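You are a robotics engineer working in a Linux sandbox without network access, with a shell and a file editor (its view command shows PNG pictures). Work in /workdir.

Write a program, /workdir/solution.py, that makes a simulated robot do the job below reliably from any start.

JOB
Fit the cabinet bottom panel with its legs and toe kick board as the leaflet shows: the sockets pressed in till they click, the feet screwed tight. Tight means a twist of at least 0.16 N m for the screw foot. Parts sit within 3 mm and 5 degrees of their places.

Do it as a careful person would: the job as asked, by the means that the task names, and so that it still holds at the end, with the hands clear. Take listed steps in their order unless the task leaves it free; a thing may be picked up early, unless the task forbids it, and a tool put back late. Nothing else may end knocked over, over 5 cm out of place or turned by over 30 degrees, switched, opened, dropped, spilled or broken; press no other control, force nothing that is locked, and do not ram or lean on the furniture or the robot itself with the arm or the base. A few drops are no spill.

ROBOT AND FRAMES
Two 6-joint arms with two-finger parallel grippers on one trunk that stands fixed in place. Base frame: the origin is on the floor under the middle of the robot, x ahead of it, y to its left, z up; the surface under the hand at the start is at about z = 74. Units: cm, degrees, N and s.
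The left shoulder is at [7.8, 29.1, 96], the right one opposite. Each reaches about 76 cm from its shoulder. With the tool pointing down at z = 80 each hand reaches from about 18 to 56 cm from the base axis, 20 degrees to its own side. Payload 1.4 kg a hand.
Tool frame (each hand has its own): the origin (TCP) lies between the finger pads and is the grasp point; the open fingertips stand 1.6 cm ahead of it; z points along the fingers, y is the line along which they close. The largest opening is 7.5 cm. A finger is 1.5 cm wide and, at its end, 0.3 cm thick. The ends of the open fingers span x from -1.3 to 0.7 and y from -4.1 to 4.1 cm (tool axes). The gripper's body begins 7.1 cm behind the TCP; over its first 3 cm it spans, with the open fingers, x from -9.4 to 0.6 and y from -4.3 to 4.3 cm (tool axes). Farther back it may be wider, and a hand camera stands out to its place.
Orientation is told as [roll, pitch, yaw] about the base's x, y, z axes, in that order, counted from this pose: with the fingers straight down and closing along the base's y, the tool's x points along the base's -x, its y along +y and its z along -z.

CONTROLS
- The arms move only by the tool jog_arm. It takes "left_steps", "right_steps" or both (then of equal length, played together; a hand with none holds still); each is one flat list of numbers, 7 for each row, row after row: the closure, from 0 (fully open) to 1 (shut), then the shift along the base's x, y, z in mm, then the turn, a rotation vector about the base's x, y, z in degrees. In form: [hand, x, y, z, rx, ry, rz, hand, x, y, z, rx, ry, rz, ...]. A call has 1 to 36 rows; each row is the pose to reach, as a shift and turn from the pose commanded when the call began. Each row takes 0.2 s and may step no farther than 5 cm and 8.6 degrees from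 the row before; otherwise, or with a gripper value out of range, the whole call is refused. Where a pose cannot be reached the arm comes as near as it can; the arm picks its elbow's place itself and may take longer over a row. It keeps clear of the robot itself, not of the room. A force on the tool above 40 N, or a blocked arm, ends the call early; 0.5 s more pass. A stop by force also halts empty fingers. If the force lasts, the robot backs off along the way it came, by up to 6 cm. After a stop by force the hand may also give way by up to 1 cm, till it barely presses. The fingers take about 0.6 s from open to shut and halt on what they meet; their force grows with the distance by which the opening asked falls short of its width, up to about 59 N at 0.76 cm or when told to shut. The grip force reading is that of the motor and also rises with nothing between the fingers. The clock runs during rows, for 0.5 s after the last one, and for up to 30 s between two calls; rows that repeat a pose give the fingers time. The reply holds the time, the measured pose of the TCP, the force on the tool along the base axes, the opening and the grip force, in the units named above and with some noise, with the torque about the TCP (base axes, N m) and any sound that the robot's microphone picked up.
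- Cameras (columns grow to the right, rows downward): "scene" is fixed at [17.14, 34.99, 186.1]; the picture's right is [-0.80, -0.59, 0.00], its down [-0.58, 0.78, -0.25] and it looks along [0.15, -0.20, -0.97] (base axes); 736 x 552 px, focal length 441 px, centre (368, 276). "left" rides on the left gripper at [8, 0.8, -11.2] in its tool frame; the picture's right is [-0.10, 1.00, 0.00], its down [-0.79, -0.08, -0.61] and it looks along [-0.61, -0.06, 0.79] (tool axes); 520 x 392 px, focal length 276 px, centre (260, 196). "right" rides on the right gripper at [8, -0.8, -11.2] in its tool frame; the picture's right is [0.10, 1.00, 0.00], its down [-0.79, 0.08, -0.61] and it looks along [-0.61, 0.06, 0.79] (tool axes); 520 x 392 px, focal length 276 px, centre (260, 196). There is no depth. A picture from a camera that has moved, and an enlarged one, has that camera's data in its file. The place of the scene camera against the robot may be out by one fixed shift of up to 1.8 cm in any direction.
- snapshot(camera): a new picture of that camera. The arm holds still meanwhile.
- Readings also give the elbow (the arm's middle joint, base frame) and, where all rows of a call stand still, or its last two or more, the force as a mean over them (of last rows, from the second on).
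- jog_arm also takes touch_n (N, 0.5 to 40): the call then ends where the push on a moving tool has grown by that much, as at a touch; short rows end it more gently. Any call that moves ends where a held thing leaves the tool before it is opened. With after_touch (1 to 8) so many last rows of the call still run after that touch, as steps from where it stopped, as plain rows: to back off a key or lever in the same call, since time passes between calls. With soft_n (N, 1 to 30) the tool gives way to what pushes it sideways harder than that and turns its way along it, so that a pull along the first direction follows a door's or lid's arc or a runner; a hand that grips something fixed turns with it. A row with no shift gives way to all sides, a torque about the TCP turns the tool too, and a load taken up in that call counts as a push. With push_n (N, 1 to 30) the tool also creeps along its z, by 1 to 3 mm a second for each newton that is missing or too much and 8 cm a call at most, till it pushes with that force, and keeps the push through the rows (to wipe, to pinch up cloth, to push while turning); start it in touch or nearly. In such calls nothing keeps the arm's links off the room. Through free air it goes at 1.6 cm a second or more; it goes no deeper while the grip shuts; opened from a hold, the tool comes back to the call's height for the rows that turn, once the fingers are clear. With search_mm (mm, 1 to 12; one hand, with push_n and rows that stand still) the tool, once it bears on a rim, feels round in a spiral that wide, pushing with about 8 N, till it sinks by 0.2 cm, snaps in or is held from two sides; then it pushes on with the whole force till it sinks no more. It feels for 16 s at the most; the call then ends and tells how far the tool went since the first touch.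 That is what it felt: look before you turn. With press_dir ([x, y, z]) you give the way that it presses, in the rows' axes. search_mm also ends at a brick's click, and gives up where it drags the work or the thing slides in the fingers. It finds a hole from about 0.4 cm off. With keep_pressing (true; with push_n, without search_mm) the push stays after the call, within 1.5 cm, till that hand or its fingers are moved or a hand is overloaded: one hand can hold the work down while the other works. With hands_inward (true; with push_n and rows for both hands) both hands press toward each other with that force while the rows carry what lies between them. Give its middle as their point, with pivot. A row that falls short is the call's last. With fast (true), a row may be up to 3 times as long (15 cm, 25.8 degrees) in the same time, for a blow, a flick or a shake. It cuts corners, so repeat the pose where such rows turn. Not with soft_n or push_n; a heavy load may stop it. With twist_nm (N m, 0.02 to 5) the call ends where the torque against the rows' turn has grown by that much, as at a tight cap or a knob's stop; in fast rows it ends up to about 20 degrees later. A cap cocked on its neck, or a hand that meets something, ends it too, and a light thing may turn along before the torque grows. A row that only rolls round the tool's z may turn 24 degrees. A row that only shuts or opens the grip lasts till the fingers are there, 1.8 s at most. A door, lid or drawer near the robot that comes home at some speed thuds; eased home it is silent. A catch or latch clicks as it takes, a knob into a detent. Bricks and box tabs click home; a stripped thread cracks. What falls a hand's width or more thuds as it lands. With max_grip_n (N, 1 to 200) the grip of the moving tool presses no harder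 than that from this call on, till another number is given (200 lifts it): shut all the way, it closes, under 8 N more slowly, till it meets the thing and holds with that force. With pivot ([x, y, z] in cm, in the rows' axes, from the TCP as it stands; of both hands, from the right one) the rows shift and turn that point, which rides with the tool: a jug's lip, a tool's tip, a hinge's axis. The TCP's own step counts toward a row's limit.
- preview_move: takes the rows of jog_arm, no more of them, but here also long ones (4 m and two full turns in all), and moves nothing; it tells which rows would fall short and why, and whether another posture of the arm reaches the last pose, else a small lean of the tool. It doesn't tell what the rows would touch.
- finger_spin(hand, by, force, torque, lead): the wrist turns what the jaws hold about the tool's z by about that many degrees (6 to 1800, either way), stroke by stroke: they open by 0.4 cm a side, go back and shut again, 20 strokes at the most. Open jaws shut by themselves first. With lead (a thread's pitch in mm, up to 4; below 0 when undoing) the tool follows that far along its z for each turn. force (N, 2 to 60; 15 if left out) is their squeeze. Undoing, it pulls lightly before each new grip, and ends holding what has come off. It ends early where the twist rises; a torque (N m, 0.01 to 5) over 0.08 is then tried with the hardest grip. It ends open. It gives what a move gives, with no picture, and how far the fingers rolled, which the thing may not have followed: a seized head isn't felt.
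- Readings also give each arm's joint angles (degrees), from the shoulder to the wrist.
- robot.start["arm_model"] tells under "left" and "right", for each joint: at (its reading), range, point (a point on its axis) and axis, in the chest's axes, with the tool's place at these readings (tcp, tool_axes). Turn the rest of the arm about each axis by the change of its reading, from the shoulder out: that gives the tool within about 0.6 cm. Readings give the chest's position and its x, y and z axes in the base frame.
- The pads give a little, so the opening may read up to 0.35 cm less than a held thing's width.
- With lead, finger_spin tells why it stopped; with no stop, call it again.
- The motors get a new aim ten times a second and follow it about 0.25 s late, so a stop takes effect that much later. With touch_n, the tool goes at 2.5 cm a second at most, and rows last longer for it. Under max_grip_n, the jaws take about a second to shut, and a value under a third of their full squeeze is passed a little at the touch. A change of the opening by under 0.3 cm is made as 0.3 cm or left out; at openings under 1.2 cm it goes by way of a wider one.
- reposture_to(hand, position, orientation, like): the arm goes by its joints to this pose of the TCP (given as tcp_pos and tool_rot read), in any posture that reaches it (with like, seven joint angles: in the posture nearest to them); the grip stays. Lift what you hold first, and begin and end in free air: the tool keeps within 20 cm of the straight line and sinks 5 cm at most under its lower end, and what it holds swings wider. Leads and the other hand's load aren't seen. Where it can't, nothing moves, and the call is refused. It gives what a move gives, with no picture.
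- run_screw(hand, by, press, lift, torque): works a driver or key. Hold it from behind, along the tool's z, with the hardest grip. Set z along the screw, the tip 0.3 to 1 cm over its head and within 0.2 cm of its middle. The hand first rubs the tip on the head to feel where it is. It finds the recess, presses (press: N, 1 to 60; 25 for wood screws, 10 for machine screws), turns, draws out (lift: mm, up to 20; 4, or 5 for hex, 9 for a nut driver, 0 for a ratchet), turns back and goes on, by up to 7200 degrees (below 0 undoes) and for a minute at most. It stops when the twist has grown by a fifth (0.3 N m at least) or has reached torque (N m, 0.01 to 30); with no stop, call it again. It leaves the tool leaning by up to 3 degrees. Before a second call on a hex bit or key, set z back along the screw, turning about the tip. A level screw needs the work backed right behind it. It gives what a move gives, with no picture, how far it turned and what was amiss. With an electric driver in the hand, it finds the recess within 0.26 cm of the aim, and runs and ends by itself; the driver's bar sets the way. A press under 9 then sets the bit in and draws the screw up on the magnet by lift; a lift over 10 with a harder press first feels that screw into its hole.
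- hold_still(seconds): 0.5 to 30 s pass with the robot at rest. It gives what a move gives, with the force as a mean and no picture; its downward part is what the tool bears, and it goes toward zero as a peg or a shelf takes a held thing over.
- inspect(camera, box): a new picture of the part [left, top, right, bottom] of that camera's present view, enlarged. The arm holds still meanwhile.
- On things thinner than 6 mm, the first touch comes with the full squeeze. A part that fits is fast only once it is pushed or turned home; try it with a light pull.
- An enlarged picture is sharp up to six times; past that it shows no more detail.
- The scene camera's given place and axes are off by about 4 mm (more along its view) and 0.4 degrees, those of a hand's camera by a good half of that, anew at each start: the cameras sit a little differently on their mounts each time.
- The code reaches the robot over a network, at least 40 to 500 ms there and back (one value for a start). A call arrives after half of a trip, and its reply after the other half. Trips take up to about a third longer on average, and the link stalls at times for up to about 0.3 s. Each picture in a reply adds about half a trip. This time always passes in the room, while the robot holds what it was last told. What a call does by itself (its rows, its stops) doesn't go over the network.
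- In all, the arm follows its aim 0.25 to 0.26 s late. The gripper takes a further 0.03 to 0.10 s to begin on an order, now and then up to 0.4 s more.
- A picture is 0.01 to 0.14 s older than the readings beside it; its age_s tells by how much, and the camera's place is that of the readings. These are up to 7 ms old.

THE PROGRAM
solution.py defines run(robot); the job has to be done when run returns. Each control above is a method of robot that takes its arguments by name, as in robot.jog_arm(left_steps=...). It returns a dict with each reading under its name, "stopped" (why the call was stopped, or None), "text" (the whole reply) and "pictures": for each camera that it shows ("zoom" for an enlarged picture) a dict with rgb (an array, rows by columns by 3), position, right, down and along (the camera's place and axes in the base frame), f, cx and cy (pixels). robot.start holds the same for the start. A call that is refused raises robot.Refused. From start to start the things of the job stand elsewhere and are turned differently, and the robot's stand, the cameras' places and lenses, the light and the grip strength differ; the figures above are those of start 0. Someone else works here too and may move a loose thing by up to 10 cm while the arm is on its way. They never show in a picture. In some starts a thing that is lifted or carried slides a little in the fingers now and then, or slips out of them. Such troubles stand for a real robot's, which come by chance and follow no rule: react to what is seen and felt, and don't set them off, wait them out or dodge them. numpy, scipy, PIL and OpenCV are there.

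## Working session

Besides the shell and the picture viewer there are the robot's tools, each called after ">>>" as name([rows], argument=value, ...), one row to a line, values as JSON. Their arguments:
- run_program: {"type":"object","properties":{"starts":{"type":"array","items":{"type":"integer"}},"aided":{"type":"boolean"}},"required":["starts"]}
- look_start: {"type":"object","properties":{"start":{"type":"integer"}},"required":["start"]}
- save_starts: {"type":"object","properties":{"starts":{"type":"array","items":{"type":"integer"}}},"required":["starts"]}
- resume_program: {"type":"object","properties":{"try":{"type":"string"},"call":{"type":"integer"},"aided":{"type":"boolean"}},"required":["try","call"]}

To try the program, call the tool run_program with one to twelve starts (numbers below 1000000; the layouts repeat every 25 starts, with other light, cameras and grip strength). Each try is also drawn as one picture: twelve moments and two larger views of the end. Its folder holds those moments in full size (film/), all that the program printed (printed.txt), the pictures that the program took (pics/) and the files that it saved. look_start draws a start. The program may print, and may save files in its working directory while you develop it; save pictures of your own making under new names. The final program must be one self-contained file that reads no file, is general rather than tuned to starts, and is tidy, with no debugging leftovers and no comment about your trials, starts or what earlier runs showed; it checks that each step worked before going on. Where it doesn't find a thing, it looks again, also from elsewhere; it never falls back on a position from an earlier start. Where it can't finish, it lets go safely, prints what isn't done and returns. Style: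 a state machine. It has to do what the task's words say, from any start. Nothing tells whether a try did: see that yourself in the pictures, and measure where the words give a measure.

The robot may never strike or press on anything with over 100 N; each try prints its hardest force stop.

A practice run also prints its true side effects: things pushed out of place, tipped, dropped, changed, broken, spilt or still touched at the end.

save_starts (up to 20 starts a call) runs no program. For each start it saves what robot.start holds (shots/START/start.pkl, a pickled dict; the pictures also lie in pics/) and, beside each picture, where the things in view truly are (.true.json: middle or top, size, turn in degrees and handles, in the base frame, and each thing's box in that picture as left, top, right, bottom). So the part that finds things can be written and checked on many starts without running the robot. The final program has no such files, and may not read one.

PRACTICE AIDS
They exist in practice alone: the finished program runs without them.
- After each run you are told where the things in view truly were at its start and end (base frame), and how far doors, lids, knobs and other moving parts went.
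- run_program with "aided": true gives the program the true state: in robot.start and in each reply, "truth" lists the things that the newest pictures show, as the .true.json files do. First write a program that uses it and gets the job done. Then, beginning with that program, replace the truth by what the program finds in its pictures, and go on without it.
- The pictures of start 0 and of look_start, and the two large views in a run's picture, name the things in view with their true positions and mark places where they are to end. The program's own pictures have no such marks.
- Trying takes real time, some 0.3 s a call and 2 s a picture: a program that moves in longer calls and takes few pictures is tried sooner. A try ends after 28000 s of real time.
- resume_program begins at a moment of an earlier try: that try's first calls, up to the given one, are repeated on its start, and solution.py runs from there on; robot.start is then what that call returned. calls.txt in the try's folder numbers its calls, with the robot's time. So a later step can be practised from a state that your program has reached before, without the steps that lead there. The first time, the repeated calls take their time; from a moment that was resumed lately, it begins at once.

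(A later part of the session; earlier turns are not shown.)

```bash
cd /workdir && cat src/60_survey.py src/65_world.py
```

```text
# ---------------------------------------------------------------- finding things

ON_TABLE, LYING = [1, 1, 0.15, 0.5, 0.5, 8], [1, 1, 0.2, 4, 4, 8]


def upright(frame, height):
    return pose([*frame[:2, 3], height], rot_about('z', yaw_of(frame)))


def best_match(view, shape, frames, reach, hidden):
    """The best fitting of several poses, slid to where it fits, and its score."""
    matches = [match(view, shape, frame, reach, hidden) for frame in frames]
    best = int(np.argmax([score for score, _ in matches]))
    return slid(view, shape, frames[best], matches[best][1]), matches[best][0]


def turned(shape, frame, angles):
    """The pose turned about the upright through the shape's middle."""
    middle = pose(apply(frame, shape.middle))
    return [middle @ turn('z', angle) @ inv(middle) @ frame for angle in angles]


def white_in(view, panel):
    """The colour of the panel's face."""
    points = np.array(list(itertools.product(np.arange(-7, 7), np.arange(-10, 10), [0])))
    points = apply(panel, points)
    pixels = view.project(points[view.shows(points, 2)])
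    pixels = pixels[sample(view.hidden, pixels) == 0]
    return np.array([np.percentile(sample(view.rgb[..., c], pixels), 60) for c in range(3)])


class SceneCamera:
    """The fixed camera; the panel tells its height and what is white."""

    def __init__(self, robot):
        self.robot, self.correction, self.white, self.wide = robot, np.eye(4), None, None

    def look(self):
        self.wide = View(self.robot.snapshot(camera='scene')['pictures']['scene'], self.white, self.correction)
        return self.wide

    def zoom(self, point, span):
        """An enlarged picture about span (cm) high round a point."""
        box = self.wide.box(point, span)
        return View(self.robot.inspect(camera='scene', box=box)['pictures']['zoom'], self.white, self.correction)

    def find_panel(self):
        """The panel's pose, or None."""
        view = self.look()
        grid = np.stack(np.meshgrid(np.arange(10, 85, 0.5), np.arange(-60, 60, 0.5), [PANEL_Z], indexing='ij'), -1)[:, :, 0]
        blue = sample(view.rgb[..., 2], view.project(grid))
        contrast = cv2.blur(blue, (60, 44)) - cv2.blur(blue, (72, 56))
        panel = pose(grid[np.unravel_index(contrast.argmax(), contrast.shape)])
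        self.white = white_in(view, panel)
        view = self.zoom(panel[:3, 3], 48)
        panel, _ = best_match(view, PANEL, turned(PANEL, panel, range(-20, 21, 4)), 3, view.hidden)
        found = max((fit(view, PANEL, frame, [2, 2, 1.5, 0.4, 0.4, 5], reach=1.0) for frame in turned(PANEL, panel, (0, 180))),
                    key=lambda result: result.support)
        if found.support < 0.5:
            return None
        middle = found.frame[:3, 3]
        self.correction = shifted(self.correction, (middle - view.eye) * (PANEL_Z - middle[2]) / (middle - view.eye)[2])
        return upright(pose(view.lift(view.project(middle), PANEL_Z), found.frame[:3, :3]), PANEL_Z)


def camera_in_tool(side):
    along, right = np.array([-0.61, -0.06 * side, 0.79]), np.array([-0.1 * side, 1, 0])
    return pose([8, 0.8 * side, -11.2], Rotation.from_matrix(np.array([right, np.cross(along, right), along]).T).as_matrix())


def viewpoints(arm, point, distances, obstacles, lowest):
    """Free tool poses from which the hand's camera looks at a point, just past the fingertips."""
    heading, tilt, roll, distance = np.array(list(itertools.product(range(-180, 180, 15), range(-15, 70, 10), (-20, 0, 20), distances))).T
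    axes = tool_axes(heading, tilt) @ rot_about('x', roll)
    camera = camera_in_tool(arm.side)
    tools = pose(point - (axes @ (camera[:3, 3] + distance[:, None] * (camera[:3, :3] @ unit(np.array([0, -0.25, 1]))))[..., None])[..., 0], axes)
    tools = tools[(tools[:, 2, 3] > lowest) & (joint_margin(arm.joints_near(tools)) > 15)]
    if len(tools):
        tools = tools[clearance(*robot_points(arm.side, tools, FULL_OPENING), obstacles.supports + obstacles.others, table=True) > 2.9]
    return tools


def calibration_poses(arm, panel, obstacles, count=6):
    """Views of the panel that tell the most about the arm's errors, in an order that keeps the way short."""
    tools = viewpoints(arm, panel[:3, 3], (26, 33, 41, 50), obstacles, TABLE_Z + 15)
    tools = tools[::len(tools) // 250 + 1]
    if len(tools) < count:
        return tools
    joints, slopes = arm.joints_near(tools), []
    for tool, angles in zip(tools, joints):
        turning = jacobian(arm.side, angles, panel[:3, 3]).T * np.c_[[np.radians(100) / 0.06] * 3 + [1 / 0.12] * 3]
        shifting = np.r_[np.eye(3) / 0.06, np.zeros((3, 3))]
        blur = max(norm(apply(tool, camera_in_tool(arm.side)[:3, 3]) - panel[:3, 3]) / 33, 1) ** 2
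        slopes.append(np.c_[turning, turning * weight_torques(arm.side, angles), shifting] * ERROR_SPREAD[:15] / blur)
    known, chosen = np.eye(15), []
    for _ in range(count):
        chosen.append(max(set(range(len(tools))) - set(chosen), key=lambda k: np.linalg.slogdet(known + slopes[k].T @ slopes[k])[1]))
        known = known + slopes[chosen[-1]].T @ slopes[chosen[-1]]
    order = min(itertools.permutations(chosen), key=lambda order: abs(np.diff([arm.joints, *joints[list(order)]], axis=0)).max(1).sum())
    return tools[list(order)]


def calibrate(arm, panel, obstacles, things):
    """Fits the arm's errors and its camera's mount to several views of the panel and of its own fingertips."""
    sightings, mounts = [], []

    def misses(errors):
        parts = [(errors - ERROR_MEAN) / ERROR_SPREAD]
        for joints, seen, weight in sightings:
            frame = true_tool(arm.side, joints, errors) @ nudged(np.eye(4), errors[18:]) @ arm.mount @ seen
            parts.append(weight @ step_between(panel, frame))
        return np.concatenate(parts)

    for tool in calibration_poses(arm, panel, obstacles):
        travel(arm, tool, obstacles)
        view, tool = arm.look(), arm.tool
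        if not sightings:
            arm.white = view.white = white_in(view, panel)
        hidden = view.mask(things, 5)
        guess, _ = best_match(view, PANEL, turned(PANEL, panel, range(-6, 7, 3)), 4 if len(sightings) < 3 else 2, hidden)
        found = fit(view, PANEL, guess, [2, 2, 1.5, 3, 3, 4], hidden, reach=1.6)
        roots = cv2.dilate(view.paint(np.zeros_like(hidden), gripper_body(arm.width), tool), np.ones((13, 13), np.uint8))
        tips = fit(view, fingertips(arm.width), tool, [0.3, 0.3, 0.3, 0.2, 0.2, 0.2], roots, 0.5, tool[:3, :3])
        debug('cal', arm.name, arm.joints, step_between(panel, found.frame), '%.2f %.2f' % (found.support, tips.support), step_between(np.eye(4), inv(tips.frame) @ tool))
        if found.support > 0.5:
            spread = np.linalg.inv(found.information + 1e-3 * np.eye(6)) + np.diag([0.04] * 3 + [0.1] * 3) ** 2
            correction = tool @ nudged(np.eye(4), arm.errors[18:]) @ arm.mount
            sightings.append((arm.joints, inv(correction) @ found.frame, np.linalg.cholesky(np.linalg.inv(spread)).T))
        if tips.support > 0.75:
            mounts.append(step_between(np.eye(4), inv(tips.frame) @ tool @ nudged(np.eye(4), arm.errors[18:]) @ arm.mount))
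            arm.mount = nudged(np.eye(4), np.median(mounts, 0))
        arm.errors = least_squares(misses, arm.errors, x_scale=ERROR_SPREAD, loss='soft_l1', f_scale=2, max_nfev=8).x
    debug('errors', arm.errors, np.median(mounts, 0), misses(arm.errors)[24:].reshape(-1, 6))
    return len(sightings) >= 4


# ---------------------------------------------------------------- what lies on the table

CELL = 0.4


class Part:
    """A thing that has been found."""

    def __init__(self, kind, frame, sunk=False):
        self.kind, self.frame, self.sunk = kind, frame, sunk
        self.tenon_known, self.read_from, self.handy = False, [], False
        self.set_downs, self.failures, self.shunned = 0, 0, []

    @property
    def shape(self):
        return self.kind.sunk if self.sunk else self.kind.shape

    @property
    def middle(self):
        return apply(self.frame, self.kind.shape.middle)

    @property
    def must_stand(self):
        """A leg's tenon can only be read while it stands."""
        return self.kind is LEGS and lean_of(self.frame) > 20

    @property
    def things(self):
        return [(shape, self.frame) for shape in ([BOARD, BRACKETS, PINS] if self.kind is BOARDS else [self.shape])]


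def seen_share(view, shape, frame, hidden):
    points = apply(frame, shape.points[::3])
    points = points[view.shows(points, 1) & ((points - view.eye) @ view.frame[:3, 2] > 5)]
    return (sample(hidden, view.project(points)) == 0).sum() / len(shape.points[::3])


class World:
    """The panel, the loose parts round it and those fitted to it."""

    def __init__(self, panel):
        self.panel, self.loose, self.fitted = panel, [], {}
        self.fixtures = [(STAND, np.eye(4)), (UNSEEN, panel)]
        self.grid = np.stack(np.meshgrid(np.arange(-32, 48, CELL), np.arange(-76, 76, CELL), [-1.8], indexing='ij'), -1)[:, :, 0]
        self.grid = self.grid + panel[:3, 3]
        self.table = np.ones(self.grid.shape[:2], np.uint8)

    def place_panel(self, frame):
        """The fitted parts go where the panel goes."""
        frame = upright(frame, PANEL_Z)
        for part in self.fitted.values():
            part.frame = frame @ inv(self.panel) @ part.frame
        self.panel = frame

    def parts(self, kind):
        return [part for part in self.loose if part.kind is kind]

    def missing(self, kind):
        return kind.count - sum(part.kind is kind for part in [*self.loose, *self.fitted.values()])

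    def supports(self):
        return [(SLAB, self.panel)] + [thing for kind in HOLDERS for part in self.parts(kind) for thing in part.things]

    def things(self, but=None):
        return [thing for part in [*self.loose, *self.fitted.values()] if part is not but and part.kind.holds
                for thing in part.things]

    def obstacles(self, but=None):
        return Obstacles(self.supports(), self.fixtures + self.things(but))

    def hiding(self, view, shape, frame, but=None):
        """The pixels in which other things hide this one or can be taken for it."""
        points = apply(frame, shape.points[::7])
        reach = norm(points - view.eye) - 0.6
        things = [(other, at) for other, at in self.things(but) + self.supports() if other is not shape or but is None]
        things = [(other, at) for other, at in things + [thing for thing in self.fixtures if thing[0] is LEAFLET]
                  if (other.colour == shape.colour and other is not SLAB)
                  or other.blocks(apply(inv(at), view.eye), apply(inv(at), points), reach).any()]
        return view.mask(things)

    def evidence(self, views, shape, frame, but=None):
        """How well the views show the shape at this pose, and how much of it they could show."""
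        scores, weights = [0], [1e-3]
        for view in views:
            if seen_share(view, shape, frame, view.hidden) > 0.25:
                hidden = self.hiding(view, shape, frame, but)
                scores.append(match(view, shape, frame, 0.7, hidden)[0])
                weights.append(ramp(seen_share(view, shape, frame, hidden), 0.25, 0.9) * ramp(view.pixels_per_cm(frame[:3, 3]), 0, 7))
        return np.average(scores, weights=weights), sum(weights)

    def plan(self, views, colour, height, things=()):
        """For each cell of the table, the colour that the views show at a height over it, and whether any does."""
        grid, total, count = self.grid + height * UP, 0, 0
        for view in views:
            pixels = view.project(grid)
            seen = view.shows(grid, 2) & (sample(view.mask(things), pixels) == 0) & ((grid - view.eye) @ view.frame[:3, 2] > 5)
            total, count = total + seen * sample(view.colour(colour), pixels), count + seen
        return (total / (count + 0.1)).astype(np.float32), (count > 0).astype(np.float32)

    def find_table(self, views):
        """The rectangle round the panel that is mostly wood."""
        wood, seen = self.plan(views, 'wood', 0)
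        gain = np.where(norm(self.grid - self.panel[:3, 3]) < 18, 0.5, seen * (wood - 0.6))
        sums = np.cumsum(np.median(gain[35:130], 0))
        columns = slice(sums[:len(sums) // 2].argmin() + 4, sums.argmax() - 3)
        sums = np.cumsum(np.median(gain[:, columns], 1))
        self.table[:] = 0
        self.table[sums[:len(sums) // 2].argmin() + 3:, columns] = 1

    def find_leaflet(self, view):
        """The leaflet leans behind the panel; it takes the place of the room that was kept clear so far."""
        guess = self.panel @ pose([25, 0, -0.9], rot_about('y', 31))
        guess, _ = best_match(view, LEAFLET, turned(LEAFLET, guess, range(-16, 17, 4)), 10, view.hidden)
        found = max((fit(view, LEAFLET, frame, [2, 2, 0.1, 0.2, 0.3, 4], reach=1.5) for back in (0, 1.5, 3)
                     for frame in turned(LEAFLET, shifted(guess, [back, 0, 0]), (-6, 0, 6))), key=lambda result: result.support)
        self.fixtures = [(STAND, np.eye(4)), (LEAFLET, found.frame)]
        return found

    def candidates(self, views, kind):
        """The places where a thing of this kind may lie, with its heading if it is a long one; the likeliest first."""
        large = kind.shape.size.max() > 10
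        things = [thing for thing in self.things() + self.supports() if thing[0].colour == kind.shape.colour
                  or (thing[0] is BOARD and not large)] + self.fixtures[1:]
        colour, seen = self.plan(views, kind.shape.colour, min(kind.shape.size[2], 6) * (1 if large else 0.6), things)
        headings, scores = range(0, 180, 4) if large else [0], []
        for heading in headings:
            outline = rectangle(*kind.shape.size[:2]) if large else circle(2.0)
            corners = (outline @ rot_about('z', heading)[:2, :2].T / CELL)[:, ::-1]
            half = int(abs(corners).max()) + 6
            inside = cv2.fillConvexPoly(np.zeros((2 * half + 1,) * 2, np.float32), np.int32((corners + half) * 16), 1, shift=4)
            around = cv2.dilate(inside, np.ones((11, 11), np.uint8)) - inside
            inner, outer = (cv2.filter2D(colour, -1, kernel) / (0.8 * cv2.filter2D(seen, -1, kernel) + 0.2 * kernel.sum())
                            for kernel in (inside, around))
            scores.append(inner - 0.6 * outer)
        score, heading = np.max(scores, 0) * self.table, np.argmax(scores, 0)
        peaks = np.argwhere((score == cv2.dilate(score, np.ones((9, 9), np.uint8))) & (score > 0.15))
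        return [(self.grid[tuple(at)], headings[heading[tuple(at)]]) for at in sorted(peaks, key=lambda at: -score[tuple(at)])]

    def rests(self, kind, place, heading):
        """The ways in which a thing may rest at a place: each a list of poses, and whether it is sunk in a holder."""
        if kind.shape.size.max() > 10:
            yield [kind.shape.resting(rot_about('z', heading + angle), place) for angle in range(-6, 7, 2)], False
            return
        under = [(shape, abs(apply(inv(frame), place))[:2] - shape.size[:2] / 2) for shape, frame in self.supports()]
        heights = {1.8 for _, gap in under if gap.max() < 1} | ({0} if all(gap.max() > -2 for _, gap in under) else set())
        for axis, lean in kind.leans:
            headings = np.arange(0, 360 if lean % 180 else kind.period or 1, 15)
            levels = [(height, False) for height in heights]
            if lean == 0 and kind.sunk and any(shape is not SLAB and gap.max() < 0 for shape, gap in under):
                levels.insert(0, (1.8 - kind.depth, True))
            for height, sunk in levels:
                yield [kind.shape.resting(axes, place + height * UP) for axes in rot_about('z', headings) @ rot_about(axis, lean)], sunk

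    def identify(self, views, kind, place, heading=0, but=None):
        """The thing of this kind near a place, and how sure that is."""
        best = None, 0
        for frames, sunk in self.rests(kind, place, heading):
            shape = kind.sunk if sunk else kind.shape
            shares = [seen_share(view, shape, frames[0], view.hidden) for view in views]
            masks = {view: self.hiding(view, shape, frames[0], but) for view, share in zip(views, shares) if share > 0.25}
            for view in sorted(masks, key=lambda view: -seen_share(view, shape, frames[0], masks[view]) ** 3 * view.pixels_per_cm(place))[:2]:
                guess, score = best_match(view, shape, frames, 2.5, masks[view])
                if score > 0.3:
                    found = fit(view, shape, guess, ON_TABLE, masks[view])
                    score, weight = self.evidence(views, shape, found.frame, but)
                    sure = (0.7 * score + 0.3 * found.support) * ramp(weight, -1, 0.6) - 0.04 * (lean_of(found.frame) > 10)
                    if sure > best[1] + 0.02:
                        best = Part(kind, found.frame, sunk), sure
            if best[1] > 0.85:
                break
        return best

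    def facing(self, views, board):
        """The board's pose with its brackets on the side where they show."""
        frames = [board.frame @ turn('z', angle) for angle in (0, 180)]
        scores = [sum(np.prod(self.evidence(views, Shape('black', [solid]), frame, board)) for solid in BRACKETS.solids) for frame in frames]
        debug('facing', scores)
        return frames[int(np.argmax(scores))]

    def update(self, views):
        """Forgets the loose things that the views show to be gone, and looks for all that are missing."""
        for part in list(self.loose):
            score, weight = self.evidence(views, part.shape, part.frame, part)
            if score < 0.3 and weight > 0.7:
                debug('gone', part.kind.name, part.middle, score, weight)
                self.loose.remove(part)
        for kinds in ([BOARDS], HOLDERS[:1], HOLDERS[1:], [CLIPS], [FEET], [SOCKETS, LEGS]):
            found = [self.identify(views, kind, *place) for kind in kinds if self.missing(kind)
                     for place in self.candidates(views, kind)[:2 * self.missing(kind) + 2 + 4 * (len(kinds) > 1 and bool(kind.holds))]]
            for part, sure in sorted(found, key=lambda result: -result[1]):
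                if part: debug('   cand', part.kind.name, part.middle, '%.2f lean %.0f' % (sure, lean_of(part.frame)), part.sunk)
                if sure > 0.5 and self.missing(part.kind) and all(
                        norm(part.middle - other.middle) > 2.8 for other in [*self.loose, *self.fitted.values()] if other.kind.holds and part.kind.holds):
                    self.loose.append(part)
                    if part.kind is BOARDS:
                        part.frame = self.facing(views, part)

    def seats(self, kind, station):
        """The poses in which a part sits right at a station."""
        x, y = STATIONS[station]
        place, headings = {'socket': ([x, y, -1], (90, -90)), 'leg': ([x, y, 1], range(0, 360, 90)),
                           'clip': ([x, y, 2.6], [180]), 'foot': ([x, y, 7], range(0, 360, 30)),
                           'board': ([x - EYE_X - PIN_Y, 0, 0], [-90])}[kind.name]
        return self.panel @ pose(place, rot_about('z', headings))

    def on_table(self, points):
        cells = np.clip((points - self.grid[0, 0])[..., :2] / CELL, 0, np.array(self.table.shape) - 1).astype(int)
        return self.table[cells[..., 0], cells[..., 1]].all(-1)

    def stops(self, part, lasting=False):
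        """Poses in which a part can rest for a while, near the middle; lasting: not on or behind the panel."""
        shape, long, lean = part.kind.shape, part.kind is BOARDS, lean_of(part.frame)
        places = apply(self.panel, [[x, y, -1.8] for x in np.arange(-15.5, 8 if lasting else 21, 2.5) for y in np.arange(-45, 46, 2.5)])
        frames = pose(places[:, None], rot_about('z', np.arange(0, 180, 15) if long else [0])).reshape(-1, 4, 4)
        radius = norm((shape.corners - shape.middle)[:, :2 if lean < 20 else 3]).max()
        sole = np.c_[np.linspace(-16, 16, 13), np.zeros((13, 2))] if long else np.c_[circle(radius, sides=8), np.zeros(8)]
        points = apply(frames, sole)
        level = (clearance(points + UP, 0, self.supports()) > 1.2) & self.on_table(points)
        for support, frame in self.supports():
            if long != (support is SLAB) and (long or not lasting):
                inside = (abs(apply(inv(frame) @ frames, sole / 2)[..., :2]) < (support.size[:2] / 2 - 0.5 if long else 6)).all((1, 2))
                frames[inside, 2, 3] += 1.8
                level |= inside
        frames = frames[level]
        body = np.concatenate([sole + height * UP for height in np.linspace(1, shape.size[2], 3)])
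        room = clearance(apply(frames, body), 2, self.obstacles(part).others)
        frames = frames[room > 0]
        costs, chosen = norm(frames[:, :2, 3] - self.panel[:2, 3] * [0.9, 0.6]) / 8 - room[room > 0], []
        while len(chosen) < (36 if long else 8) and np.isfinite(costs).any():
            chosen.append(frames[costs.argmin()])
            costs[norm(frames[:, :3, 3] - chosen[-1][:3, 3]) + 25 * norm(frames[:, :3, 0] - chosen[-1][:3, 0]) < (14 if long else 9)] = np.inf
        leans = [np.eye(3)] + [part.frame[:3, :3]] * bool(20 < lean < 150) + [rot_about('x', 90)] * bool(lean > 110)
        return [shape.resting(frame[:3, :3] @ rot_about('z', angle) @ axes, frame[:3, 3])
                for frame in chosen for axes in leans for angle in range(0, 360, 180 if long else 30)]

    def slides(self, part):
        """Poses close by, with room all round, to which a part on the table can be dragged."""
        frames = np.array([shifted(part.frame, [*shift, 0]) for reach in (1.5, 2.5, 4) for shift in circle(reach, sides=12)])
        points = apply(frames, part.kind.shape.points[::3])
        free = clearance(points, 0, self.supports() + self.obstacles(part).others) > 0.8
        return [] if part.sunk else list(frames[free & self.on_table(points)])

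    def best_move(self, arms, parts, seats, held=None, direct=True):
        """The part that is best fitted next, and its next carry; None where there is no way."""
        for effort in range(3):
            moves = [(part, choose_move(arms, part, seats, self.stops(part) if effort else [], self.obstacles(part),
                                        direct and not part.must_stand, self.slides(part) if effort > 1 else None, held))
                     for part in parts]
            best = min(((part, move) for part, move in moves if move), key=lambda pair: pair[1].cost, default=None)
            if best and best[1].cost < (REGRIP_COST + 3, 22, np.inf)[effort]:
                break
        return best

    def aside(self, arms, part, obstacles):
        """A carry that takes a part to a handier place, or None."""
        stops = [stop for stop in self.stops(part, lasting=True) if norm(stop[:2, 3] - part.frame[:2, 3]) > 8]
        move = stops and (choose_move(arms, part, stops, [], obstacles) or choose_move(arms, part, stops, [], obstacles, slides=[]))
        return move._replace(final=False) if move else None

    def endangered(self, arms, part):
        """Whether the legs, once they stand on the panel, will keep the hands from a part."""
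        if part.kind is SOCKETS or apply(inv(self.panel), part.middle)[0] < 5:
            return False
        free = self.aside(arms, part, Obstacles(self.supports(), self.fixtures + [(ASSEMBLY, self.panel)]))
        return not free or free.cost > 5
```

```bash
cd /workdir && cat src/68_grip.py; sed -n 1,290p src/70_job.py
```

```text
# ---------------------------------------------------------------- working with a held part

# How high over its seat a part meets the rim, below which height it is in, and the force that takes it that far.
Entry = namedtuple('Entry', 'touch inside force')
ENTRIES = {'socket': Entry(0.9, 0.85, 11), 'leg': Entry(1.6, 1.1, 5), 'clip': Entry(6.0, 5.4, 3),
           'foot': Entry(1.6, 1.47, 5), 'board': Entry(1.45, 0.5, 5)}
FINE_LEG = Shape('black', LEG.solids, 0.1)


def grips_something(arm, hold):
    return -0.45 < arm.width - hold.width < 0.25


def without_spin(frame, former):
    """The pose with the turn about its own axis that it had before."""
    return frame @ turn('z', -rotvec(former[:3, :3].T @ frame[:3, :3])[2])


def read_tenon(view, frame, hidden):
    """A standing leg's pose, turned as its square tenon shows."""
    frame, _ = best_match(view, LEG, [frame], 1.5, hidden)
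    frame = fit(view, LEG, frame, [1, 1, 0.2, 2, 2, 8], hidden).frame
    return max((fit(view, FINE_LEG, frame @ turn('z', angle), [0.2, 0.2, 0.2, 1, 1, 20], hidden, 0.25, frame[:3, :3])
                for angle in range(0, 90, 15)), key=lambda result: result.support)


class Grip:
    """A part in a hand, and the pose to which it is being worked."""

    def __init__(self, move, part):
        self.arm, self.hold, self.part, self.goal = move.arm, move.hold, part, move.target
        planned, self.phase = inv(move.grip), 0
        self.held = shifted(planned, step_between(planned, inv(self.arm.tool) @ part.frame)[:3] * [1, 0, 1])

    @property
    def frame(self):
        return self.arm.tool @ self.held

    @property
    def offset(self):
        """Shift and turn from the goal to the part."""
        return step_between(self.goal, self.frame)

    @property
    def load(self):
        return apply(self.held, self.part.kind.shape.points[::8])

    def tool_for(self, height=0.0):
        return shifted(self.goal, height * UP) @ inv(self.held)

    def check(self):
        if not grips_something(self.arm, self.hold):
            raise Setback(f'the {self.part.kind.name} is not in the fingers')

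    def refit(self, view, world):
        """Takes from a picture how the part lies in the fingers; returns how far it had slid."""
        tool, kind, guess = self.arm.tool, self.part.kind, self.frame
        hidden = world.hiding(view, kind.shape, guess, self.part)
        tight = fit(view, kind.shape, guess, [0.4, 0.2, 0.4, 1.5, 4, 4], hidden, 0.5, tool[:3, :3])
        loose = fit(view, kind.shape, guess, [1, 0.3, 1, 3, 15, 10], hidden, 1.3, tool[:3, :3])
        found = loose if loose.support > tight.support + 0.05 else tight
        if found.support > 0.3:
            self.held = inv(tool) @ (found.frame if kind.period else without_spin(found.frame, guess))
        debug('  inhand', step_between(guess, self.frame), 'tight %.2f %.2f %.2f' % tight[2:], 'loose %.2f' % loose.support)
        keep('hand', view, [(kind.shape, self.frame)], hidden)
        return step_between(guess, self.frame)

    def aim(self, step, force):
        frame = nudged(self.goal, np.asarray(step, float))
        return self.arm.aim_for(frame @ inv(self.held), -force * UP, frame[:3, 3])

    def work(self, steps, forces):
        """Takes the part through these offsets from the goal while it is pressed down with these forces."""
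        self.arm.play([self.aim(step, force) for step, force in zip(steps, np.broadcast_to(forces, len(steps)))])
        debug('  work ->', self.offset, 'F %.1f' % self.arm.pressing(), self.arm.width)
        self.check()

    def press(self, height, force, rows=4, place=None):
        """Brings the part upright to a height over the goal and presses it down there."""
        step = np.r_[self.offset[:2] if place is None else place, height, 0, 0, 0]
        self.arm.play(list(np.linspace(self.arm.aim, self.aim(step, force), rows + 1)[1:]))
        debug('  press %.2f %.0f ->' % (height, force), self.offset, 'F %.1f' % self.arm.pressing(), self.arm.width)
        self.check()
        return self.offset[2]

    def spiral(self, height, radii, forces, yaw, count):
        """Rubs the part over the rim in a spiral, from the first radius and force to the second, and ends in the middle."""
        angle = np.radians(50) * np.arange(count) + self.phase
        reach = np.linspace(*radii, count)
        steps = np.c_[reach * np.cos(angle), reach * np.sin(angle), np.full(count, height),
                      np.cos(0.6 * angle), np.sin(0.6 * angle), yaw * np.sin(0.77 * angle)]
        self.phase += 2
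        self.work([steps[0], *steps, *[[0, 0, height, 0, 0, 0]] * 2], [0, *np.linspace(*forces, count), *[forces[1]] * 2])

    def tilt_in(self, height, way, yaw, ring):
        """Dips the part's low edge past the rim, slides it up against the far side and rights it there."""
        lean, slide = 9 * np.cross(UP, way), -way if ring else way
        marks = [(-0.35, 0.5, 1, 0, 0), (-0.35, 0, 1, 0, 1.5), (0.3, -0.1, 1, yaw, 1.5), (0.9, -0.1, 1, -yaw, 1.5),
                 (0.7, -0.1, 0.5, yaw, 2.5), (0.5, -0.1, 0, -yaw, 3), (0.1, -0.1, -0.15, 0, 3)]
        marks = np.array([np.r_[along * slide + (height + up) * UP, tilt * lean + spin * UP, force]
                          for along, up, tilt, spin, force in marks])
        rows = np.concatenate([np.linspace(a, b, 4)[1:] for a, b in zip([np.r_[self.offset, 0], *marks], marks)])
        self.work(rows[:, :6], rows[:, 6])

    def let_go(self):
        self.press(self.offset[2], 0)
        self.part.frame = self.frame
        self.arm.work_fingers(self.hold.width + self.hold.play)
        self.arm.line(backed_off(self.arm.tool))


# ---------------------------------------------------------------- the job

State = Enum('State', 'FIND_PANEL CALIBRATE SURVEY CHOOSE READ_TENON APPROACH GRASP CARRY SET_DOWN LINE_UP ENTER '
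                      'PRESS_HOME VERIFY SCREW RECOVER FINISH DONE')
STEPS = ([(kind, station) for kind in (SOCKETS, LEGS) for station in range(4)] + [(CLIPS, 2), (CLIPS, 3)]
         + [(FEET, station) for station in range(4)] + [(BOARDS, 2)])
UNDERNEATH = {'leg': 'socket', 'clip': 'leg', 'foot': 'leg'}
MOST_SETBACKS, MOST_STATES, MOST_SEARCHES, MOST_ENTRIES = 25, 1200, 3, 6
TIGHT_TWIST = 0.33


class Job:
    """The state machine: each state is a method that returns the next state."""

    def __init__(self, robot):
        self.robot, self.scene = robot, SceneCamera(robot)
        self.arms = [Arm(robot, 'left'), Arm(robot, 'right')]
        self.world, self.steps, self.calibrated = None, list(STEPS), []
        self.arm, self.part, self.move, self.grip = self.arms[0], None, None, None
        self.searches, self.entries, self.setbacks, self.lost_at, self.trouble = 0, 0, 0, None, ''

    def run(self, state=State.FIND_PANEL):
        for count in itertools.count():
            debug('==', state.name, self.steps[:1] and (self.steps[0][0].name, self.steps[0][1]))
            checkpoint(self, state)
            if state is State.DONE:
                return
            if count == MOST_STATES:
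                state = self.give_up('it takes too many tries')
            try:
                state = getattr(self, state.name.lower())()
            except (Setback, self.robot.Refused) as trouble:
                debug('SETBACK', trouble)
                self.setbacks += 1
                if state is State.FINISH:
                    self.report()
                    return
                state = State.RECOVER if self.setbacks < MOST_SETBACKS else self.give_up(str(trouble))

    def give_up(self, reason):
        self.trouble = reason
        return State.FINISH

    def report(self):
        for kind, station in self.steps:
            print(f'Not done: {kind.name}' + ('' if kind is BOARDS else f' at station {station + 1}'))
        print(f'Gave up: {self.trouble}' if self.steps else 'All parts are fitted.')

    # ---- getting about

    def obstacles(self):
        return self.world.obstacles(self.grip and self.grip.part)

    def park(self, arm):
        if not arm.parked:
            arm.open_to(FULL_OPENING)
            travel(arm, arm.parking, self.obstacles())
            arm.parked = True

    def use(self, arm):
        """One arm works at a time."""
        self.park(self.arms[1 - self.arms.index(arm)])
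        self.arm = arm

    def look_at(self, point, distances=(34, 40), slant=20, bearing=None):
        """A hand camera's view of a point, about slant degrees off the vertical; None if neither hand gets there."""
        for arm in sorted(self.calibrated, key=lambda arm: -arm.side * point[1] - 10 * (arm is self.arm)):
            tools = viewpoints(arm, point, distances, self.obstacles(), TABLE_Z + 16)
            if len(tools):
                rays, joints = (tools @ camera_in_tool(arm.side))[:, :3, 3] - point, arm.joints_near(tools)
                costs = (np.maximum(np.degrees(np.arccos(unit(rays)[:, 2])), slant) + abs(joints - arm.joints).max(1) / 5
                         + abs(joints[:, 5]) / 8 - norm(rays) / 2)
                if bearing is not None:
                    costs -= 100 * unit(rays) @ rot_about('z', bearing)[:, 0]
                self.use(arm)
                arm.open_to(FULL_OPENING)
                travel(arm, tools[costs.argmin()], self.obstacles())
                return arm.look()
        return None

    def see_panel(self, view):
        """The panel's pose as this view has it, or None; the world follows if it has moved."""
        world = self.world
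        things = world.things(self.grip and self.grip.part) + ([(self.part.kind.shape, self.grip.frame)] if self.grip else [])
        hidden = view.mask(things, 3)
        found = fit(view, PANEL, world.panel, [0.3, 0.3, 0.2, 0.25, 0.25, 0.5], hidden, 0.7)
        if found.support < 0.6:
            guess, _ = best_match(view, PANEL, turned(PANEL, world.panel, range(-12, 13, 3)), 10, hidden)
            wide = fit(view, PANEL, upright(guess, PANEL_Z), [1, 1, 0.2, 0.25, 0.25, 3], hidden, 1.2)
            found = wide if wide.support > found.support + 0.15 else found
        debug('  panel', step_between(world.panel, found.frame), '%.2f %.2f %.2f' % found[2:])
        keep('panel', view, [(PANEL, found.frame)], hidden)
        if found.support < 0.35:
            return None
        world.place_panel(found.frame)
        return found.frame

    def lose(self, part):
        if part in self.world.loose:
            self.world.loose.remove(part)
        self.lost_at = part.middle
        return State.SURVEY

    # ---- finding out where things are

    def find_panel(self):
        for attempt in range(4):
            for arm in self.arms:
                arm.reposture(joints_for(arm.side, turn('z', 8 * attempt * arm.side) @ arm.parking))
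                arm.parked = True
            panel = self.scene.find_panel()
            if panel is not None:
                self.world = World(panel)
                return State.CALIBRATE
        return self.give_up('the panel is not to be seen')

    def calibrate(self):
        for arm in self.arms:
            if arm not in self.calibrated:
                self.use(arm)
                if not calibrate(arm, self.world.panel, self.obstacles(), []):
                    self.world = None
                    raise Setback(f'the {arm.name} camera does not find the panel')
                self.calibrated.append(arm)
        return State.SURVEY

    def survey(self):
        """Looks over the table till all things are found, beginning where the last one was lost."""
        world, first = self.world, self.world.fixtures[1][0] is UNSEEN
        points = [world.panel[:3, 3] + [x, side * y, 0] for side in (-1, 1) for x, y in ((-12, 17), (12, 17), (12, 41), (-12, 41))]
        views = []
        if first:
            views = [view for view in map(self.look_at, points) if view]
            for arm in self.arms:
                self.park(arm)
            views.append(self.scene.look())
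            world.find_table(views)
            world.find_leaflet(views[-1])
            world.update(views)
        start = world.panel[:3, 3] if self.lost_at is None else self.lost_at
        points += [start] + [world.panel[:3, 3] + [x, y, 0] for x, y in ((-18, 0), (17, 0), (0, 28), (0, -28), (0, 54), (0, -54))]
        for point in sorted(points, key=lambda point: norm(point - start)):
            if not any(world.missing(kind) for kind, _ in self.steps):
                break
            view = self.look_at(point, (26, 32), 25 + 10 * self.searches, 120 * self.searches if self.searches or first else None)
            if view:
                views = views[-5:] + [view]
                self.see_panel(view)
                world.update(views)
        self.searches = self.searches + 1 if any(world.missing(kind) for kind, _ in self.steps) else 0
        self.lost_at = None
        show_world(self, views)
        return State.CHOOSE

    def read_tenon(self):
        """Finds how a standing leg's tenon is turned, from its holder or from the side."""
        part, world = self.part, self.world
        if part.sunk and world.parts(HOLDERS[0]):
            part.frame = upright(pose(part.frame[:3, 3], world.parts(HOLDERS[0])[0].frame[:3, :3]), part.frame[2, 3])
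            part.tenon_known = True
            return State.CHOOSE
        point, choices = apply(part.frame, [0, 0, 1.5]), []
        others = world.things(part) + world.supports()
        for arm in self.arms:
            tools = viewpoints(arm, point, (20, 25, 30, 36), self.obstacles(), TABLE_Z + 9)
            for tool, eye in zip(tools, (tools @ camera_in_tool(arm.side))[:, :3, 3]):
                slant = np.degrees(np.arccos(unit(eye - point)[2]))
                choices.append((max(52 - slant, 0) + abs(arm.joints_near(tool) - arm.joints).max() / 10 + norm(eye - point) / 5
                                + 8 * (arm is not self.move.arm) + 20 * sum(norm(eye - tried) < 12 for tried in part.read_from), arm, tool, eye))
        sights = apply(part.frame, [[x, y, 0.3] for x, y in rectangle(1.8, 1.8)] + [[0, 0, 5]])
        for _, arm, tool, eye in sorted(choices, key=lambda choice: choice[0]):
            if not any(shape.blocks(apply(inv(at), eye), apply(inv(at), sights), norm(sights - eye) - 0.5).any() for shape, at in others):
                self.use(arm)
                arm.open_to(FULL_OPENING)
                travel(arm, tool, self.obstacles())
                view = arm.look()
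                view = arm.zoom(view, part.middle, 11)
                found = read_tenon(view, part.frame, world.hiding(view, LEG, part.frame, part))
                debug('  tenon', step_between(part.frame, found.frame), yaw_of(found.frame), '%.2f %.2f %.2f' % found[2:], truth_of(self, part))
                keep('tenon', view, [(LEG, found.frame)])
                if found.score < 0.35:
                    return self.lose(part)
                part.frame = upright(found.frame, part.frame[2, 3]) if lean_of(found.frame) < 4 else found.frame
                part.read_from.append(eye)
                part.tenon_known = found.support > 0.6 or len(part.read_from) > 2
                return State.CHOOSE
        part.read_from.append(point)
        return State.CHOOSE

    # ---- moving a part

    def choose(self):
        """Decides which part is moved next, with which hand, and where to."""
        if not self.steps:
            return State.FINISH
        world, (kind, station) = self.world, self.steps[0]
        if (kind.name, station) in world.fitted:
            self.part = world.fitted[kind.name, station]
            return State.SCREW
        if not world.parts(kind):
            return State.SURVEY if self.searches < MOST_SEARCHES else self.give_up(f'no {kind.name} is to be found')
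        choice = (kind is LEGS and self.rescue()) or world.best_move(self.arms, world.parts(kind), world.seats(kind, station))
        choice = choice or self.clear_way(world.parts(kind))
        if not choice:
            self.searches += 1
            if self.searches > MOST_SEARCHES:
                return self.give_up(f'no {kind.name} can be reached')
            return [self.lose(part) for part in world.parts(kind)][0]
        self.part, self.move = choice
        debug('  move', self.part.kind.name, self.part.middle, 'lean %.0f' % lean_of(self.part.frame), self.part.sunk, self.move.arm.name, self.move.hold[:4], 'tilt %.0f cost %.1f' % (lean_of(self.part.frame @ self.move.grip @ turn('x', 180)), self.move.cost), self.move.final, self.move.target[:3, 3])
        if self.move.final and kind is LEGS and not self.part.tenon_known:
            return State.READ_TENON
        return State.APPROACH

    def rescue(self):
        """A part that has to be brought forward before the legs stand in the way, and its move."""
        for part in self.world.loose:
            if part.kind.holds and not part.handy:
                part.handy = part.set_downs > 1 or not self.world.endangered(self.arms, part)
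                move = not part.handy and self.world.aside(self.arms, part, self.world.obstacles(part))
                if move:
                    return part, move
        return None

    def clear_way(self, wanted):
        """A thing that lies close to one of the wanted parts, and the move that takes it aside."""
        def gap(other):
            return min(norm(apply(other.frame, other.kind.shape.points) - part.middle).min() for part in wanted if part is not other)

        others = [other for other in self.world.loose if other.kind.holds and [other] != wanted and other.set_downs < 3]
        for other in sorted(others, key=gap):
            move = gap(other) < 14 and self.world.aside(self.arms, other, self.world.obstacles(other))
            if move:
                return other, move
        return None

    def approach(self):
        """Brings the hand before the part and makes sure that it still lies there."""
        part, move, world = self.part, self.move, self.world
        self.use(move.arm)
        move.arm.open_to(move.hold.width + move.hold.play)
        travel(move.arm, backed_off(part.frame @ move.grip), self.obstacles())
        view, before = move.arm.look(), part.frame
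        hidden = world.hiding(view, part.shape, part.frame, part)
        guess, _ = best_match(view, part.shape, [part.frame], 1.5, hidden)
        found = fit(view, part.shape, guess, ON_TABLE if lean_of(guess) % 170 < 3 else LYING, hidden)
        found = found._replace(frame=found.frame if part.kind.period else without_spin(found.frame, before))
        moved = step_between(before, found.frame)
        debug('  seen', moved, '%.2f %.2f %.2f' % found[2:], truth_of(self, part))
        keep('pick', view, [(part.shape, found.frame)], hidden)
        if found.cover > 0.2 and (found.score < 0.4 or found.support < 0.35):
            return self.lose(part)
        part.frame = found.frame
        if norm(part.middle - apply(before, part.kind.shape.middle)) > 1.2 or norm(moved[3:]) > 12:
            part.tenon_known, part.read_from = False, []
            return State.CHOOSE
        return State.GRASP

    def grasp(self):
        part, move, arm = self.part, self.move, self.arm
        tool = part.frame @ move.grip
        arm.line(backed_off(tool, 0.5), tool)
        miss = step_between(tool, arm.tool)
        if norm(miss[:3]) < 0.8:
            arm.work_fingers(0)
        debug('  grasp', miss, arm.width, step_between(tool, arm.tool))
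        if norm(miss[:3]) >= 0.8 or not grips_something(arm, move.hold):
            part.shunned.append(tool)
            raise Setback(f'the fingers missed the {part.kind.name}')
        self.grip, self.entries = Grip(move, part), 0
        if move.hold.pad == PAST_TIPS:
            arm.line(self.grip.tool_for())
            return State.SET_DOWN
        arm.line(shifted(tool, LIFT * UP))
        self.grip.check()
        if arm.lagging:
            raise Setback(f'the {part.kind.name} does not come free')
        part.sunk = False
        self.grip.refit(arm.look(), self.world)
        return State.CARRY

    def carry(self):
        """Takes the part over its goal, or to a stop if it has slid so that the hand can't work there."""
        grip, move, part, world = self.grip, self.move, self.part, self.world
        rise = part.kind.rise if move.final else LIFT
        tools, slid = grip.tool_for()[None], step_between(move.grip, inv(grip.held))
        if (norm(slid[:3]) > 0.7 or norm(slid[3:]) > 8) and np.isinf(
                posture_costs(grip.arm, tools, rise) + crowding_costs(grip.arm, tools, [grip.hold], rise, self.obstacles())):
```

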